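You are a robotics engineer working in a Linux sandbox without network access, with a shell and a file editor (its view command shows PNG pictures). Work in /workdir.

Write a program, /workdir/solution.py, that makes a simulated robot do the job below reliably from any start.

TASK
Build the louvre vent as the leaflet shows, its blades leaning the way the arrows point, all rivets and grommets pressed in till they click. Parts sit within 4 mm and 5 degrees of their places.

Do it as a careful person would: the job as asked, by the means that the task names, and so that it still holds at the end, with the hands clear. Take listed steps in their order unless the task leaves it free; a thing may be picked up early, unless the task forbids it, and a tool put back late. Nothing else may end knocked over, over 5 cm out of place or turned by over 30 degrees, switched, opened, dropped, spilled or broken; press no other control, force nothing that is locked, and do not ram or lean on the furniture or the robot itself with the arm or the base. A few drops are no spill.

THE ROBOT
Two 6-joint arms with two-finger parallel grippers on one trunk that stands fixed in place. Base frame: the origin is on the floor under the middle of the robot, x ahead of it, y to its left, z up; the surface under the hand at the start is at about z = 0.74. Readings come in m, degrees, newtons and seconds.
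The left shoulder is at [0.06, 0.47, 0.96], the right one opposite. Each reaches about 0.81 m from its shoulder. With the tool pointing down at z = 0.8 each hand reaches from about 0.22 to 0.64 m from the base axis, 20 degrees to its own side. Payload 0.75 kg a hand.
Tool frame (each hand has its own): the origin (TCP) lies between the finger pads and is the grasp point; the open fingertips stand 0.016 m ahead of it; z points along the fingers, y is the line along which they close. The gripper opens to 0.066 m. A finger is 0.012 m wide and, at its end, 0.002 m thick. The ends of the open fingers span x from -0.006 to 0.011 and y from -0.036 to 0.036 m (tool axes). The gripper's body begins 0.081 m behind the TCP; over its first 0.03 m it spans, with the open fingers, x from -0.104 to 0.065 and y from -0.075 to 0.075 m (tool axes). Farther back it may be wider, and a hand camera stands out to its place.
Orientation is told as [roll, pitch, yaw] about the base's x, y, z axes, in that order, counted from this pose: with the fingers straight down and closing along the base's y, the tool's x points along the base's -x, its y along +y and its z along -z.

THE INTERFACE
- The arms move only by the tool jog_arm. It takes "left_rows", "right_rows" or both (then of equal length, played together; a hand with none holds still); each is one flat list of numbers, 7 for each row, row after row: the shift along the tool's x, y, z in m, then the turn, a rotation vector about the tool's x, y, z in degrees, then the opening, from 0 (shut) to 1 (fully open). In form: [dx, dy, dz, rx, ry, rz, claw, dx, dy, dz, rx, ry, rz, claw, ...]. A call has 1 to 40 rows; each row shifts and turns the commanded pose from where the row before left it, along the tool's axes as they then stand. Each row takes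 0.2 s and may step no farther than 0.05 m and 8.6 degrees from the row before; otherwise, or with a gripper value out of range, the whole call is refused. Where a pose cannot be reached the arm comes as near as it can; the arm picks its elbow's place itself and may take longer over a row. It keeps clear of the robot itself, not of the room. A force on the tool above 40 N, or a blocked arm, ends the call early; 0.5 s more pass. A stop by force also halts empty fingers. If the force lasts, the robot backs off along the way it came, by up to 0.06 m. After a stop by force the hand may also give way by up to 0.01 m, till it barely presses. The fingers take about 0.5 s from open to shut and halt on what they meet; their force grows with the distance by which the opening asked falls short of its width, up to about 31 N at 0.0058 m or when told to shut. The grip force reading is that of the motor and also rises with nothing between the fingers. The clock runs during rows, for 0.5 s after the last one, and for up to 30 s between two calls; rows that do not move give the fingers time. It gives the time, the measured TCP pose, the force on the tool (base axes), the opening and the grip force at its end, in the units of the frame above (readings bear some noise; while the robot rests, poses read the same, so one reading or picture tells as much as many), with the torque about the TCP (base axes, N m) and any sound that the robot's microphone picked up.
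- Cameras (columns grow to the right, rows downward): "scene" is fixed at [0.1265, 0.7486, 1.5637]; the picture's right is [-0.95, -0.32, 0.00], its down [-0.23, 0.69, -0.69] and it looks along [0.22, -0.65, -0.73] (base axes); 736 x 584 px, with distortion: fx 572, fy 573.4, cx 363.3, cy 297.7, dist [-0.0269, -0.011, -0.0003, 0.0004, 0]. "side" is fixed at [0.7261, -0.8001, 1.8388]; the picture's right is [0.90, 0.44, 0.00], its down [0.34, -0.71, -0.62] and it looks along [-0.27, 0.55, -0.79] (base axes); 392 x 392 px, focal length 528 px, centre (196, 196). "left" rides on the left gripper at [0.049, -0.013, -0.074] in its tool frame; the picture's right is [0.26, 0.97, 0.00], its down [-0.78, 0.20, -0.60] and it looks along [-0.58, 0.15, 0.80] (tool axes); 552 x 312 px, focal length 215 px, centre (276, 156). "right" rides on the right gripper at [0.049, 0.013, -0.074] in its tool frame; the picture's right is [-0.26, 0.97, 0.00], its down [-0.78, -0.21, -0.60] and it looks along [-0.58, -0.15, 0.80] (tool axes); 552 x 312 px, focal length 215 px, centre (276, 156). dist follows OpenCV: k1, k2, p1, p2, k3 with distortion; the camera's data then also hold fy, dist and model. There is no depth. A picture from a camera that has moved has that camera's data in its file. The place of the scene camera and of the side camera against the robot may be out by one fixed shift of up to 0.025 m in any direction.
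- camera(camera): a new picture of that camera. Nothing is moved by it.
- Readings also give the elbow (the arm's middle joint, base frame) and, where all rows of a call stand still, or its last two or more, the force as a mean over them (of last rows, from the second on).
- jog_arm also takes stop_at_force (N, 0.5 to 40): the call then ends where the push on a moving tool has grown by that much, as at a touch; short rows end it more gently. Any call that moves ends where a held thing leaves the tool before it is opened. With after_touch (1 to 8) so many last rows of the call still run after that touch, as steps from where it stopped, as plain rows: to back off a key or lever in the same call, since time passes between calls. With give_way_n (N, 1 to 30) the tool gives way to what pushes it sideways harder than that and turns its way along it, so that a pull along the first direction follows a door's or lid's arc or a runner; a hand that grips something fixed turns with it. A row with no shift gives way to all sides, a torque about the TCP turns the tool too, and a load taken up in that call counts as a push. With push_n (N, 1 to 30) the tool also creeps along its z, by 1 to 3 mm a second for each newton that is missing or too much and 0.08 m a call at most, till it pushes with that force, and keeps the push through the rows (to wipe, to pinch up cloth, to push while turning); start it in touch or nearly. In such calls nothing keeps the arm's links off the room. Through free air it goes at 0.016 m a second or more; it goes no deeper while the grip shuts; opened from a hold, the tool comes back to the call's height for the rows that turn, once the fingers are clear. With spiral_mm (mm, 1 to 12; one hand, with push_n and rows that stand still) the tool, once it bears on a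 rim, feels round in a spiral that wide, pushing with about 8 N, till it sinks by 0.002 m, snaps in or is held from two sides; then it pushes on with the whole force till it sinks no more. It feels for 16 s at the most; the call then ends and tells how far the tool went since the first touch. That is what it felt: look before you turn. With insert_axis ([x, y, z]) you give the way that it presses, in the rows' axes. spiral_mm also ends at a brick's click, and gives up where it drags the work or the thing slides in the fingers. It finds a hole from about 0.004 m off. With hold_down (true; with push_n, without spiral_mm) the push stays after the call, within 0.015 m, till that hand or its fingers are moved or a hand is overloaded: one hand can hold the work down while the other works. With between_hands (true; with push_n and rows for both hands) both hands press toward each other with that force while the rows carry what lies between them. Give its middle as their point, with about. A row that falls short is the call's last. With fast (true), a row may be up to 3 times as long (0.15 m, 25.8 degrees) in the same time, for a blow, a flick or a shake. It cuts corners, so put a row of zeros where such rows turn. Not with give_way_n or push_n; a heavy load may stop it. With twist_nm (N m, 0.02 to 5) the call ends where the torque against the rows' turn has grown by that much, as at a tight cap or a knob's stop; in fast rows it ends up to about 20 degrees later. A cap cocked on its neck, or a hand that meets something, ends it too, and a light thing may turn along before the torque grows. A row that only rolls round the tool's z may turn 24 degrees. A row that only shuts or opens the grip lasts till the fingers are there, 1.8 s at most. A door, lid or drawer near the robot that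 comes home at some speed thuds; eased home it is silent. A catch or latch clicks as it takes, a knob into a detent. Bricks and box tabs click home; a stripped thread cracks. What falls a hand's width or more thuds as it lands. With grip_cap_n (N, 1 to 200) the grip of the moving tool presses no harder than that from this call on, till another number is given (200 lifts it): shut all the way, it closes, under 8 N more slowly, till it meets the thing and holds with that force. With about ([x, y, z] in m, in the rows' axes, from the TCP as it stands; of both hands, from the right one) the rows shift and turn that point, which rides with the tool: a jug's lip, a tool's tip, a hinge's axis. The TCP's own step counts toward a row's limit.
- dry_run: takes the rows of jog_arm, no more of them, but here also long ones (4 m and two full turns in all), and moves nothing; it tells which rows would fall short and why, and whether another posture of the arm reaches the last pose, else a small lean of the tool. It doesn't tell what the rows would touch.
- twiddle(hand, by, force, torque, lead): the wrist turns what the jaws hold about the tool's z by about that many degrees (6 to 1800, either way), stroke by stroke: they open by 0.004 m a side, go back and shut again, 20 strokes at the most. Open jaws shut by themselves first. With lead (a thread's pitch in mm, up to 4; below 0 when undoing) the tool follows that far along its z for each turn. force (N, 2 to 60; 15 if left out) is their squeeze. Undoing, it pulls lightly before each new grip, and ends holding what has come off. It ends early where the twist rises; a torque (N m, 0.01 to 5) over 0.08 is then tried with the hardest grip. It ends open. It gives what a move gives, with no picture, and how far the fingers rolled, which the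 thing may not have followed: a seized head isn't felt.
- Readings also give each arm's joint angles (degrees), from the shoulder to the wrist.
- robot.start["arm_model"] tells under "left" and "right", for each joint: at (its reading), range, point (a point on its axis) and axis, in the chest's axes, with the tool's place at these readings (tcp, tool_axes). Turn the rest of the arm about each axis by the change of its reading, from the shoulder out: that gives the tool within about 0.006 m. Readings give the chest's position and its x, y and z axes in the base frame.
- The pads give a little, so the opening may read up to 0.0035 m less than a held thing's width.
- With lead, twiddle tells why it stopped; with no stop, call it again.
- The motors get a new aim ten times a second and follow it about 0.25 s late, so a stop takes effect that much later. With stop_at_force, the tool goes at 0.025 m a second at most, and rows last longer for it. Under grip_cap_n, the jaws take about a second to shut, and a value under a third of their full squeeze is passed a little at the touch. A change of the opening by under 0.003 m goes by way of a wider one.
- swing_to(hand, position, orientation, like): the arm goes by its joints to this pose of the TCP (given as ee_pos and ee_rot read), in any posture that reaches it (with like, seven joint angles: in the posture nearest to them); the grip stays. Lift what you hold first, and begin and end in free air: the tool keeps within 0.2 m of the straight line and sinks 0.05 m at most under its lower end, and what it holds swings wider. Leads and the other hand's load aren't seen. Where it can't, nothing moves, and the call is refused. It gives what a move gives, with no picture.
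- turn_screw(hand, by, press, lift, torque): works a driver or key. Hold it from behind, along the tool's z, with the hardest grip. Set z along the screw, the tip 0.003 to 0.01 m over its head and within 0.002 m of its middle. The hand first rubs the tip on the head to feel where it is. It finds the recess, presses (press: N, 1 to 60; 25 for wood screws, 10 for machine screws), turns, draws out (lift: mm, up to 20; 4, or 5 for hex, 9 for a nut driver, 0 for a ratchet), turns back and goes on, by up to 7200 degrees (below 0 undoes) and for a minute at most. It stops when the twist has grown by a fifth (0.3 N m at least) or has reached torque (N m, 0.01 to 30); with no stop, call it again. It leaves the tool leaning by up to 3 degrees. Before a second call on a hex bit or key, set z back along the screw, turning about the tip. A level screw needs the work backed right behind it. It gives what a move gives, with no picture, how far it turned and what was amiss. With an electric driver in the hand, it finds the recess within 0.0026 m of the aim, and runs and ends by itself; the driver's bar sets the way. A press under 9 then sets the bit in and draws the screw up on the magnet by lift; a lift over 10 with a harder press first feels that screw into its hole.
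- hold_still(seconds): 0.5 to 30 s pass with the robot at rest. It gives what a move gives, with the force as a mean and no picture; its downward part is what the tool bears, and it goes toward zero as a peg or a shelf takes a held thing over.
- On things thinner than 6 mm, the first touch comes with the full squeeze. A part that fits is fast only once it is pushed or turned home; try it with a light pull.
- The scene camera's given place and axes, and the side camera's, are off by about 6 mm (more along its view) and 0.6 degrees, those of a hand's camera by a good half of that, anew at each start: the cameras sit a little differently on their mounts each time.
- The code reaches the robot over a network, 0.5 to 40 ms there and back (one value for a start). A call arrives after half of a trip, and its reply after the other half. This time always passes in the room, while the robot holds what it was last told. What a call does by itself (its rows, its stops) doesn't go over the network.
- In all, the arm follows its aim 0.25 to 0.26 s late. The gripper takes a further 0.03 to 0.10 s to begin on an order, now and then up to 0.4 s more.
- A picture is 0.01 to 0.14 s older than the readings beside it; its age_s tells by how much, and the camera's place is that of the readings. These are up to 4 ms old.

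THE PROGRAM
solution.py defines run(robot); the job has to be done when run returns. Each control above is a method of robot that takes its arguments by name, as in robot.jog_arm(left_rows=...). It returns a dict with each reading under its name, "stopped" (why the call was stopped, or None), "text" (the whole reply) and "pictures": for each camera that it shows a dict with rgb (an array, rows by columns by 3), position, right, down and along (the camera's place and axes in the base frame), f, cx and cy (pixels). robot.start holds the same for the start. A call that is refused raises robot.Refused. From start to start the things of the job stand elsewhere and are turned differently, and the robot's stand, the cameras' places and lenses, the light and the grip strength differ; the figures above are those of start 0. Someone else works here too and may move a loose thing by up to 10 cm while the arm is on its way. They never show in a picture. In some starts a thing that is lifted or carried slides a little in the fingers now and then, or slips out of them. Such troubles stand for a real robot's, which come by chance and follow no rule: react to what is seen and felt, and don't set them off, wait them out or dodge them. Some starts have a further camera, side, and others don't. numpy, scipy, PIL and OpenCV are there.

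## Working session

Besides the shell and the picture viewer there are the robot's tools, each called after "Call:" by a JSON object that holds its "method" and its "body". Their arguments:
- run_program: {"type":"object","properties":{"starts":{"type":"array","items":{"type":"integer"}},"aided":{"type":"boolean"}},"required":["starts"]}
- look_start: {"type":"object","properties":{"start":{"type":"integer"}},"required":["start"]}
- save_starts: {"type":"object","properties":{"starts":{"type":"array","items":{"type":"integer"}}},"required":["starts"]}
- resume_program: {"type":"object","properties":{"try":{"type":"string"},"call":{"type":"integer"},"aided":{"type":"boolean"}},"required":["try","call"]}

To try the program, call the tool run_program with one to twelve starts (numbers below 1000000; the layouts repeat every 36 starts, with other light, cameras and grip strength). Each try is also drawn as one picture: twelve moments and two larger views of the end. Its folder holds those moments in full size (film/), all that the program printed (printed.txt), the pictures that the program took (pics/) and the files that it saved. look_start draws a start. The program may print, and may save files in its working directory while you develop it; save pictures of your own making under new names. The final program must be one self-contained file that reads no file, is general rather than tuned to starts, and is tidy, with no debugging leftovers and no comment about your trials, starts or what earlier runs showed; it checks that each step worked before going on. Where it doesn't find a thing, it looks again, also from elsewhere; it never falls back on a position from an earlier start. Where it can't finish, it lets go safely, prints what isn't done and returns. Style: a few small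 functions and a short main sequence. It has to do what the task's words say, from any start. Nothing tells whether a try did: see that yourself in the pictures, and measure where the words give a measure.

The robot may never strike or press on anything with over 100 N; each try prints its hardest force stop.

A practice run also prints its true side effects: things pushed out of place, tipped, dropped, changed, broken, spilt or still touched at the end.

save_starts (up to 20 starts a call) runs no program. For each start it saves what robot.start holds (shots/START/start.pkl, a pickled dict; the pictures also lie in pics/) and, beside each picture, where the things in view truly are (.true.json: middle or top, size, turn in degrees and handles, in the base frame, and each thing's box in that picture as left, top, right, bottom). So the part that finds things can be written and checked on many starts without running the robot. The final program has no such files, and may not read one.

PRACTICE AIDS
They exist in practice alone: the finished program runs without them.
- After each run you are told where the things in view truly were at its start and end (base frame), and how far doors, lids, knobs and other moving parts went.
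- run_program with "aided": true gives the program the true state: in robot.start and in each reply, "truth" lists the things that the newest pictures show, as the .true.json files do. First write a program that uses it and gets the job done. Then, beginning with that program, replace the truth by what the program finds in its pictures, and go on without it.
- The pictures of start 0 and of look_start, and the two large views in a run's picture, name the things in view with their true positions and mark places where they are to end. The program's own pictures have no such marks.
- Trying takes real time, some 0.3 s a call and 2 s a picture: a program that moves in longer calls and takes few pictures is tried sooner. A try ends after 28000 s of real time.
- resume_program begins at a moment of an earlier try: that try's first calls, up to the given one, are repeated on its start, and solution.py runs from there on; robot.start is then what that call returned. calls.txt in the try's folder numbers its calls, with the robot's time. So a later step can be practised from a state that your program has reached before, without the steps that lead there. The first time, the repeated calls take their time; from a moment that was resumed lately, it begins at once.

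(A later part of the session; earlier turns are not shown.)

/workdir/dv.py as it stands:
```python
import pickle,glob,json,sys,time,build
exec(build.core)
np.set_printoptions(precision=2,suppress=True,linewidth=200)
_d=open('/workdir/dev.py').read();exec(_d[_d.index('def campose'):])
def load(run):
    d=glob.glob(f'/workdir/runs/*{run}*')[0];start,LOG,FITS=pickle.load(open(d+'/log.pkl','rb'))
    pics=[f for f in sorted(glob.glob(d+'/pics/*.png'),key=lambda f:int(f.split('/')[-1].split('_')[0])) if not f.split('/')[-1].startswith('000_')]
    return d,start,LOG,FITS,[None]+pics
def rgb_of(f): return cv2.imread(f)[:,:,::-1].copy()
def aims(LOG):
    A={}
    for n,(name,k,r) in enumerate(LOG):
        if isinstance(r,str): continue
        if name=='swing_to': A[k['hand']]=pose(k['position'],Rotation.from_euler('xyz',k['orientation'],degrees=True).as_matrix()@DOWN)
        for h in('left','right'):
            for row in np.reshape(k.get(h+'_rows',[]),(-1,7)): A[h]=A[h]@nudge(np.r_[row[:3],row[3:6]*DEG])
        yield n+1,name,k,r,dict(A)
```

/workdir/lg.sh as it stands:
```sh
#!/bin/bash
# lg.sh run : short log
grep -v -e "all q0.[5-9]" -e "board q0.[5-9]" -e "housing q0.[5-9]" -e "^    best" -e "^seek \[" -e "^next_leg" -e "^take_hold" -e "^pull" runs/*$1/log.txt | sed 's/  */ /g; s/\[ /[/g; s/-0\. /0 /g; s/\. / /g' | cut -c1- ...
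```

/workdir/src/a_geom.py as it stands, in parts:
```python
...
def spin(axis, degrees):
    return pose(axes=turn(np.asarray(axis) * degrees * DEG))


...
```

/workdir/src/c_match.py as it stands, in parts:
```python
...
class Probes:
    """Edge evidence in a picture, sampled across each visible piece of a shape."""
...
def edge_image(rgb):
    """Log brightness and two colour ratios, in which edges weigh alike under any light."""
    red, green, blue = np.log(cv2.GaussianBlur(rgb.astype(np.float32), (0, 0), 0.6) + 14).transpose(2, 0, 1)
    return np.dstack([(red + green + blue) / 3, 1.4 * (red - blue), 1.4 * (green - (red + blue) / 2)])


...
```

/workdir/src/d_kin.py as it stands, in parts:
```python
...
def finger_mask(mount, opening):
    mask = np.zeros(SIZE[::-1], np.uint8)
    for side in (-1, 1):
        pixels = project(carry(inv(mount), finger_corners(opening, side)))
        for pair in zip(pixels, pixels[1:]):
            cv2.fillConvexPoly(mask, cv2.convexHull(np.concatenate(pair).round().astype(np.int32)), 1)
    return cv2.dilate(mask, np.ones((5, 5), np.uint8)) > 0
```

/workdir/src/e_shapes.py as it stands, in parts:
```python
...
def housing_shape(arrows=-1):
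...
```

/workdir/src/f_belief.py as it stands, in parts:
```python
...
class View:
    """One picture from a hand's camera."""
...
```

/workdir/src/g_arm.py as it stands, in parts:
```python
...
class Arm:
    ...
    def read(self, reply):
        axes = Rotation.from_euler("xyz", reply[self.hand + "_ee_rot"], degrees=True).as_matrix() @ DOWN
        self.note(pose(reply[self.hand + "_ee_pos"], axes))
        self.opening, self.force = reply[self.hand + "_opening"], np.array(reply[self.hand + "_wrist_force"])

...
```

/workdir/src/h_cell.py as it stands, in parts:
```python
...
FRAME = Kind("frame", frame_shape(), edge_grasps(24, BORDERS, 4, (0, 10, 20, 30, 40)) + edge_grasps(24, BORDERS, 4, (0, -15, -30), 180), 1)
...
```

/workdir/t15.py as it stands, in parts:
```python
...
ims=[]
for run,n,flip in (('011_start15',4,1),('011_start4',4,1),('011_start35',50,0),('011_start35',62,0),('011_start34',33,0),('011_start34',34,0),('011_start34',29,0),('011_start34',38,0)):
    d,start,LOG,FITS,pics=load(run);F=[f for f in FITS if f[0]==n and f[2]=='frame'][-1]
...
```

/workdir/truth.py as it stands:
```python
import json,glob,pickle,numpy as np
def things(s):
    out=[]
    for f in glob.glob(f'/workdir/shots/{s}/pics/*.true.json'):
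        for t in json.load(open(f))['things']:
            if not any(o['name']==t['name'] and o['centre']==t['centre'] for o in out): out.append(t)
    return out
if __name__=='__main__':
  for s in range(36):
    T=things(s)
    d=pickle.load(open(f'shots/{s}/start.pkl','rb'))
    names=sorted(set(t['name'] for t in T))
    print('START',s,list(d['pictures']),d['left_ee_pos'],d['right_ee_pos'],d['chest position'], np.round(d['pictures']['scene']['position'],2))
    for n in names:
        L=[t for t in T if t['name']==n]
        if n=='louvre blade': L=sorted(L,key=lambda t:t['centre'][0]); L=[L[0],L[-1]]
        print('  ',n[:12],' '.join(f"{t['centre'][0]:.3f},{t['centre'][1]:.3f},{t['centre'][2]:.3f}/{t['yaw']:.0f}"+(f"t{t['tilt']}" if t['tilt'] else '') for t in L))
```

View /workdir/tmp/a.png

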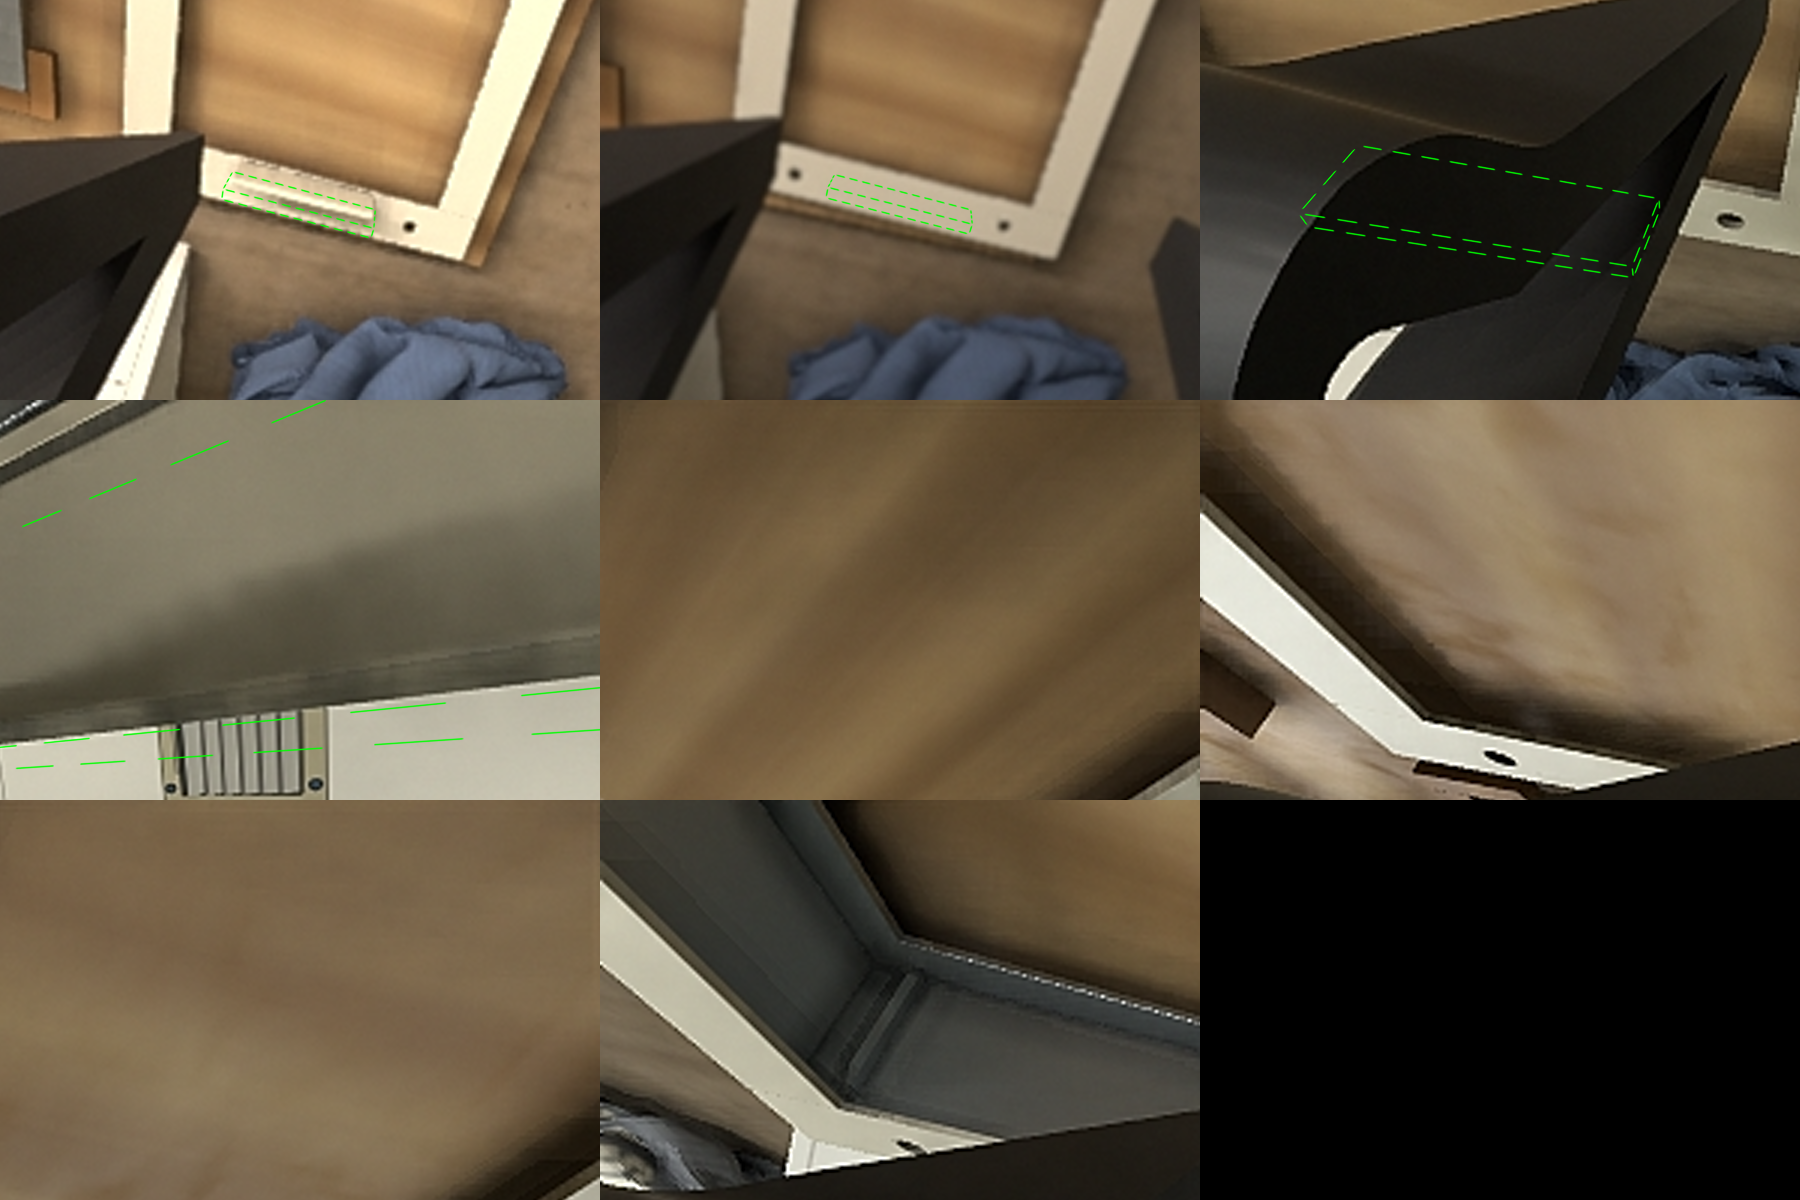

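```bash
cd /workdir; export OMP_NUM_THREADS=1 OPENBLAS_NUM_THREADS=1; python3 - <<'E'
import json
for s in (34,22):
    T=json.load(open(f'shots/{s}/pics/000_scene.true.json'))['things']
    print(s,[(t['name'][:12],t['centre'],t['yaw'],t['size']) for t in T if 'blade' not in t['name'] or 'comb' in t['name']])
E
./lg.sh 011_start15 | sed -n '/next_move.*blade/,$p' | head -40; grep -e next_leg -e pull -e "all q" runs/011_start34/log.txt | cut -c1-130 | head -32; cat runs/011_start34/calls.txt | head -5
```

```text
34 [('insect scree', [0.567, -0.415, 0.761], -90.0, [0.181, 0.153, 0.018]), ('slotted blad', [0.37, -0.13, 0.775], 0.0, [0.011, 0.162, 0.047]), ('slotted blad', [0.315, -0.13, 0.775], 0.0, [0.011, 0.162, 0.047]), ('face frame', [0.536, 0.167, 0.77], -93.0, [0.196, 0.212, 0.036]), ('push rivet', [0.302, 0.343, 0.747], 180.0, [0.015, 0.015, 0.022]), ('rubber gromm', [0.32, 0.225, 0.768], -90.0, [0.018, 0.018, 0.016]), ('push rivet', [0.417, 0.305, 0.751], -63.0, [0.015, 0.015, 0.022]), ('rubber gromm', [0.32, 0.17, 0.768], -90.0, [0.018, 0.018, 0.016]), ('push rivet', [0.319, 0.004, 0.763], 54.0, [0.015, 0.015, 0.022]), ('rubber gromm', [0.32, 0.115, 0.768], -90.0, [0.018, 0.018, 0.016])]
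22 [('insect scree', [0.562, -0.196, 0.761], -85.0, [0.181, 0.153, 0.018]), ('slotted blad', [0.37, 0.07, 0.775], 0.0, [0.011, 0.162, 0.047]), ('slotted blad', [0.315, 0.07, 0.775], 0.0, [0.011, 0.162, 0.047]), ('face frame', [0.533, 0.439, 0.77], 29.0, [0.196, 0.212, 0.036]), ('push rivet', [0.288, 0.476, 0.751], -90.0, [0.015, 0.015, 0.022]), ('rubber gromm', [0.32, 0.425, 0.768], -90.0, [0.018, 0.018, 0.016]), ('push rivet', [0.461, 0.236, 0.763], 102.0, [0.015, 0.015, 0.022]), ('rubber gromm', [0.32, 0.37, 0.768], -90.0, [0.018, 0.018, 0.016]), ('push rivet', [0.57, 0.266, 0.763], -172.0, [0.015, 0.015, 0.022]), ('rubber gromm', [0.32, 0.315, 0.768], -90.0, [0.018, 0.018, 0.016])]
next_move -> [call 74 t145] blade right cost 4.7 lean 0>36 from [-65 -285.5 0 ] to [-182.5 -1.5 25.5] final True
 pic 18 r blade q0.66 [0.5 0 0.2 0 0.3 0.3]
 pic 19 r blade q0.71 [0.1 -0.2 0.1 0 -0.1 0 ]
 pic 20 r blade q0.64 [0.1 0.1 -0.1 0.1 0 0.2]
 pic 21 r blade q0.64 [-0.4 0.2 -0.2 0.3 0.5 -0.1]
 in [-0.2 0 38.9 0 0 0.3] > [-1.2 -0.4 30.5 0.1 0.4 0.3] push 0.0 F [-3.2 -4.1 4.2]
 in [-1.2 -0.4 30.5 0.1 0.4 0.3] > [-6.7 -1.7 13 0.1 0.8 0.9] push 0.0 F [-6.6 -8.3 11.5]
 pic 22 r blade q0.62 [-0.3 0 -0.2 0 -0.1 -0.1]
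 in [0.9 0.3 39 0 -0.3 -0.3] > [-2.4 1.2 31.3 0.2 0.2 -0.3] push 0.0 F [-3.7 -4.8 5.1]
 in [-2.4 1.2 31.3 0.2 0.2 -0.3] > [-6 -0.3 13.7 0.2 0.8 0.4] push 0.0 F [-4.5 -6.4 11.3]
 pic 23 r blade q0.64 [-0.1 0 -0.2 0 -0.1 -0.1]
 in [-1.3 0.5 39 0.2 0.1 0.2] > [0 -0.9 28.8 -0.1 0.1 -0.1] push 0.0 F [-2.8 -3.7 1.5]
 in [0 -0.9 28.8 -0.1 0.1 -0.1] > [-3.4 -1.5 9.4 -0.1 0.3 0.5] push 0.0 F [-4.2 -4.6 4.4]
 pic 24 r blade q0.48 [-1.6 0.2 0.6 0.5 1.3 -0.6]
sits -> [call 105 t196] True blade [-1 0.2 0.9 0.5 1.3 -0.5]
next_move -> [call 105 t196] blade right cost 4.5 lean 0>36 from [-96 -285.5 0 ] to [-182.5 -25.5 25.5] final True
 pic 25 r blade q0.67 [0.9 0 0.3 0 0.2 0.3]
 pic 26 r blade q0.70 [0.1 -0.1 0.2 0 0 0.1]
 pic 27 r blade q0.67 [-0.4 0 -0.2 0.1 0.4 0.2]
 pic 28 r blade q0.66 [-0.4 0 0 -0.1 0.6 0.1]
 in [-1.1 0.6 39.4 0.2 -0.1 0.4] > [-2.3 -0.3 29.9 0 0.2 0.5] push 0.0 F [-4 -2.8 3.4]
 in [-2.3 -0.3 29.9 0 0.2 0.5] > [-2.7 -2 9.8 -0.2 0.4 0.8] push 0.0 F [-4.3 -3 4.6]
 pic 29 r blade q0.59 [-2.5 0.1 -1 0.5 1.3 -1 ]
sits -> [call 128 t234] True blade [-1.9 0.2 -0.8 0.4 1.3 -0.8]
next_move -> [call 128 t234] blade right cost 4.4 lean 0>36 from [-127 -285.5 0 ] to [-182.5 -49.5 25.5] final True
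 pic 30 r blade q0.67 [0.6 0.1 0.3 0 0.2 0.2]
 pic 31 r blade q0.68 [-0.1 0.1 0.1 0 0 0 ]
 pic 32 r blade q0.67 [0.7 0 0.1 -0.1 0.5 0.3]
 pic 33 r blade q0.67 [-0.1 0.2 -0.1 0.3 0.2 -0.1]
 in [-0.6 0.8 39.3 0.2 0.2 0.2] > [-1.7 0.5 30.6 0.1 0.3 0.3] push 0.0 F [-3.1 -4.1 4 ]
 in [-1.7 0.5 30.6 0.1 0.3 0.3] > [-2.5 -1.2 10.4 -0.2 0.4 0.5] push 0.0 F [-4.1 -2.3 4.2]
 pic 34 r blade q0.45 [0 0 0 0 0 0.]
sits -> [call 150 t270] False blade [0 0 0 0 0 0.]
TROUBLE [call 150 t270] put the blade does not sit in its place
FAILED fit_blades the blade does not sit in its place
    pic 1 l all q0.76 [ 2.2  1.8 -5.7  0.1  0.1  0.1]
    pic 2 r all q0.77 [ 0.8 -2.2  0.5  0.2  0.1 -0. ]
    pic 3 l all q0.63 [-0.2  1.4  9.9 -4.5  5.3  0.2]
    pic 4 l all q0.70 [ 4.1  0.6  1.7  0.6 -0.1  0.1]
next_leg -> [call 9 t18] right rail [-181.3   54.7   21. ] leg [-51.3   1.4   0. ] left [-79.9   4.3  -0.6  -0.    0.    0.7]
    pic 5 r all q0.64 [-20.1  -4.3  -0.2   2.4  -1.1  -0.9]
    pic 6 r all q0.62 [ 0.2  0.2  0.8  0.1 -0.3  0.1]
pull -> [call 27 t57] [-52.2   1.7  -0. ] F [-1.  -1.5  0.6]
    pic 7 r all q0.72 [-1.3 -2.1  0.4 -0.2  0.3 -0.1]
    pic 8 r all q0.70 [ 1.6 -0.4  3.8 -0.6 -0.5 -0.2]
    pic 9 r all q0.72 [ 0.1 -0.7  0.4 -0.  -0.1 -0.1]
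    pic 10 r all q0.72 [ 0.9 -1.1  3.2  0.7 -0.3 -0. ]
    pic 11 r all q0.70 [ 0.  -0.   0.6  0.2 -0.1 -0. ]
    pic 12 r all q0.71 [ 0.3 -0.4  0.  -0.  -0.   0. ]
    pic 15 r all q0.65 [ 0.6 -0.3  2.8  0.1 -0.1  0.1]
    pic 16 r all q0.64 [-0.1  0.1  0.9  0.2 -0.   0.1]
    pic 17 r all q0.62 [ 0.3 -0.   0.4  0.1  0.   0. ]
    pic 18 r all q0.63 [-0.2 -0.2  0.7  0.   0.1  0.1]
    pic 19 r all q0.62 [-0.1 -0.2  0.1 -0.   0.1  0.1]
    pic 20 r all q0.63 [-0.1  0.1  0.4  0.1 -0.   0.1]
    pic 21 r all q0.62 [-0.1  0.   0.5  0.  -0.   0.1]
    pic 22 r all q0.62 [ 0.5  0.   0.8  0.   0.  -0.1]
    pic 23 l all q0.64 [ 1.7  3.3 -6.4  0.4  0.5  0.3]
    pic 24 l all q0.61 [-0.1  0.4 -1.3  0.1  0.2  0. ]
    pic 25 l all q0.67 [-3.6 -1.9  1.9 -0.4  0.7 -0.2]
    pic 26 l all q0.69 [-0.3 -0.2  0.1 -0.1  0.2 -0. ]
    pic 27 r all q0.74 [-0.4  2.1  1.5  0.2  0.2 -0.1]
    pic 28 r all q0.66 [ 0.1  0.4  0.4  0.1 -0.  -0. ]
    pic 29 l all q0.67 [ 4.   2.7  1.2 -0.2  0.   0.1]
    pic 30 l all q0.65 [ 0.4 -0.4 -0.3 -0.   0.2  0. ]
    pic 31 l all q0.68 [ 0.4  0.8  0.5 -0.2  0.3 -0. ]
    pic 32 l all q0.69 [-0.2  0.1  1.2 -0.1 -0.1 -0. ]
1 1.7 s swing_to
2 1.8 s camera
3 3.0 s swing_to
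4 3.1 s camera
5 8.8 s jog_arm
```

View /workdir/runs/011_start34/film.png

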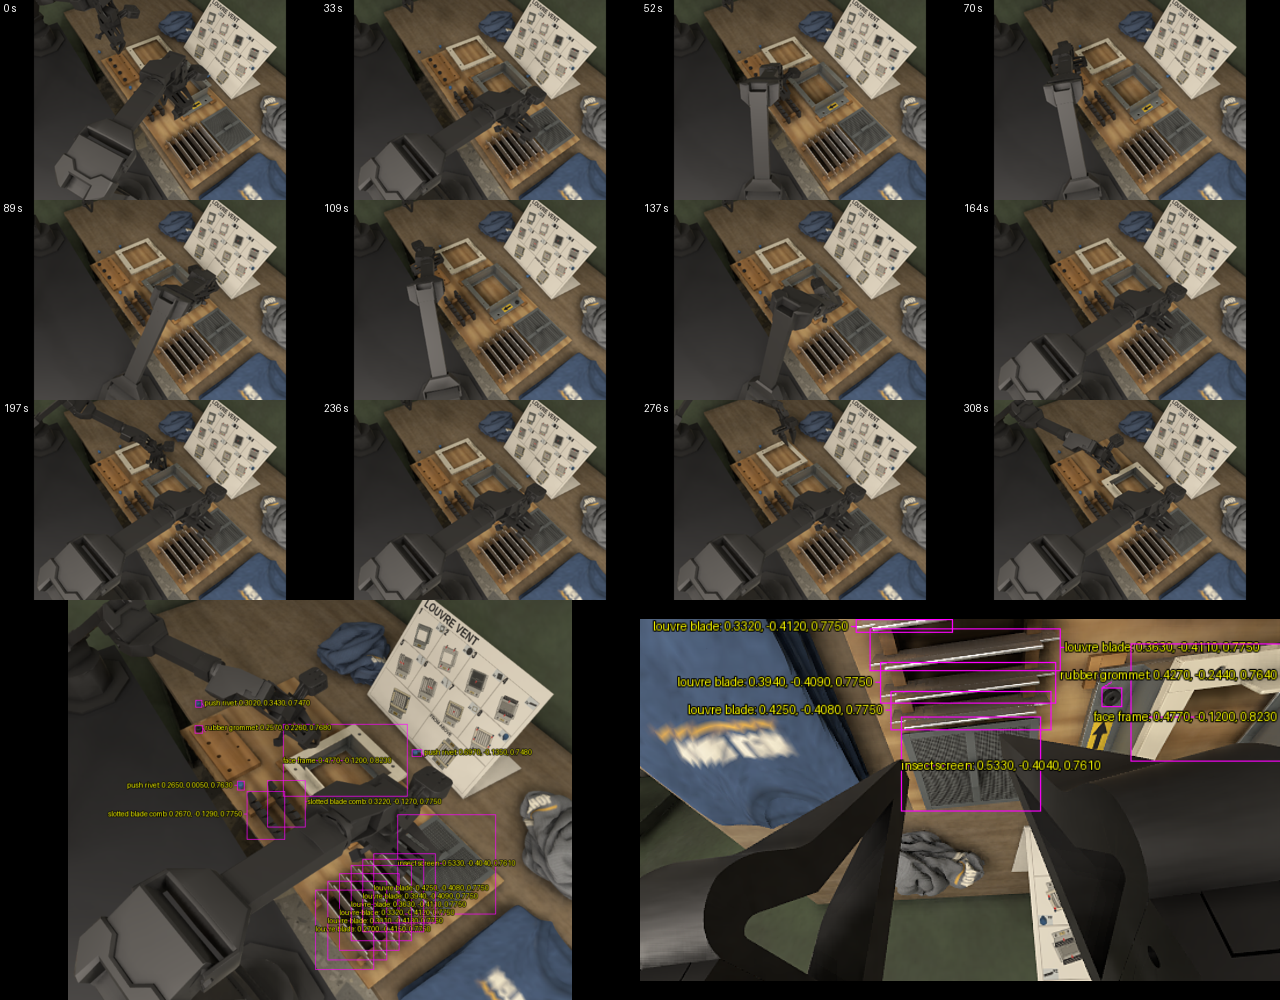

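```bash
cd /workdir; export OMP_NUM_THREADS=1 OPENBLAS_NUM_THREADS=1; cat > t16.py <<'E'
exec(open('dv.py').read())
def odds(image,blocked,shape,T,others=()):
    p=Probes(image,blocked,shape,T,others,4)
    return p.weight@p.evidence[:,6:11].max(1) if p.count else 0
for run,flip in (('011_start15',1),('011_start4',0),('011_start35',0),('011_start34',1),('010_start7',0)):
    d,start,LOG,FITS,pics=load(run);o=[];h=[]
    for F in FITS:
        if F[2] in('frame','all') and F[3]>.5 and F[0]<56:
            im=edge_image(rgb_of(pics[F[0]]));b=finger_mask(F[7],F[6])
            if F[2]=='frame':
                T=F[5]@spin(Z,180*flip);o.append((F[0],round(odds(im,b,FRAME.shape,T)-odds(im,b,FRAME.shape,T@spin(Z,180)),1)))
            elif 2<F[0]<12:
                T=F[5];H=housing_shape();h.append((F[0],round(odds(im,b,H,T)-odds(im,b,H,T@spin(Z,180)),1)))
    print(run,[(a,float(b)) for a,b in o],'\n   H',[(a,float(b)) for a,b in h])
E
python3 t16.py; cat offl.py
```

```text
011_start15 [(4, 13.9)] 
   H [(3, 0.6), (4, 1.6), (5, -0.1), (6, 0.3), (7, 2.2), (8, 0.0), (9, 0.0), (10, 0.7), (11, 0.0)]
011_start4 [(4, 7.8)] 
   H [(3, 3.9), (4, 3.9), (5, 0.0), (6, 0.0), (7, 2.2), (8, -0.4), (9, 0.2), (10, 1.3), (11, -0.0)]
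011_start35 [(4, 32.1), (5, 23.6), (50, -0.0), (51, 0.0), (52, 0.0), (53, 0.0), (54, 0.0), (55, -0.0)] 
   H [(3, -0.1), (4, 4.2), (5, 2.9), (6, 0.0), (7, -0.0), (8, 0.0), (10, -0.0)]
011_start34 [(4, 14.3), (29, -0.5), (30, -0.9), (31, 2.3), (32, -2.5), (33, 7.5), (34, -1.3), (35, -0.2), (36, 1.9), (37, 1.4), (38, 0.0)] 
   H [(3, 0.2), (4, 2.8), (5, -0.0), (6, 0.0), (7, 2.2), (8, -0.0), (9, -0.0), (10, 12.3), (11, 11.3)]
010_start7 [(4, 26.6)] 
   H []
# offline planner check with true places
exec(open('dv.py').read())
from truth import things
class R: pass
def setup(s):
    r=R();r.start=pickle.load(open(f'shots/{s}/start.pkl','rb'));cell=Cell(r);T=things(s)
    cb=sorted([t for t in T if 'comb' in t['name']],key=lambda t:-t['centre'][0])[0]
    B=pose([*cb['centre'][:2],.752],turn(Z*cb['yaw']*DEG))@at(155,0,0);cell.board.place.value=B
    Thing(cell,'table',table_shape(),None,B,np.zeros((6,6)))
    f=[t for t in T if 'frame' in t['name']][0];cell.frame.place.value=inv(B)@pose([*f['centre'][:2],.752])@spin(Z,f['yaw']+90)
    for rv,t in zip(cell.rivets,[t for t in T if 'rivet' in t['name']]):
        P=pose(t['centre'])@spin(Z,t['yaw'])@(spin(Y,90) if 60<t['tilt']<120 else spin(X,180) if t['tilt']>120 else np.eye(4))@at(0,0,1)
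        rv.place.value=inv(B)@P
    return cell
OUT=[]
def pick(arm,part,grasp): arm.held_=part;arm.g=grasp.pose
def put(move):
    arm,seat,turn=move.arm,move.seat,move.turn
    part=arm.held_;T0=part.pose()@arm.g;part.carrier=seat.carrier;part.place.value=seat.place@turn;T1=seat.pose(seat.early)@turn@arm.g
    ln=lambda T:np.arccos(-T[2,2])/DEG
    OUT.append(f'{part.name[0]}{arm.hand[0].upper()}{ln(T0):.0f}>{ln(T1):.0f}m{min(arm.margin(T0),arm.margin(T1)):.0f}')
for s in map(int,sys.argv[1:]):
    cell=setup(s);OUT.clear();t0=time.time()
    def stow(cell):
        for rv in cell.rivets:
            if rv.place.value[2,3]<-.1: rv.place.value=free(cell,rv,holes(cell))[0].place;continue
            bring(cell,rv,free(cell,rv,holes(cell)))
        cell.board.place.value=shift(WORKING_DISTANCE-cell.board.pose()[0,3])@cell.board.pose()
    for step in (stow,fit_grommets, fit_screen, fit_combs, fit_blades, fit_frame, fit_rivets):
        try: step(cell)
        except Trouble as e: OUT.append(f'!!{e}!!')
        OUT.append('|')
    print(s,' '.join(OUT),f'{time.time()-t0:.0f}s',flush=True)
```

```bash
cd /workdir; python3 - <<'E'
import pickle
s,L,F=pickle.load(open('runs/011_start34/log.pkl','rb'))
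c=[l for l in L if l[0]=='camera'][5];print(list(c[2].keys()));print(c[2]['text'][:600])
import collections
print(collections.Counter(l[0] for l in L), [l[2]['text'] for l in L if l[0]=='camera' and 'heard' in l[2]['text']])
E
```

```text
['stopped', 'text', 'taken', 'pictures']
taken
Counter({'jog_arm': 136, 'camera': 38, 'swing_to': 2}) []
```

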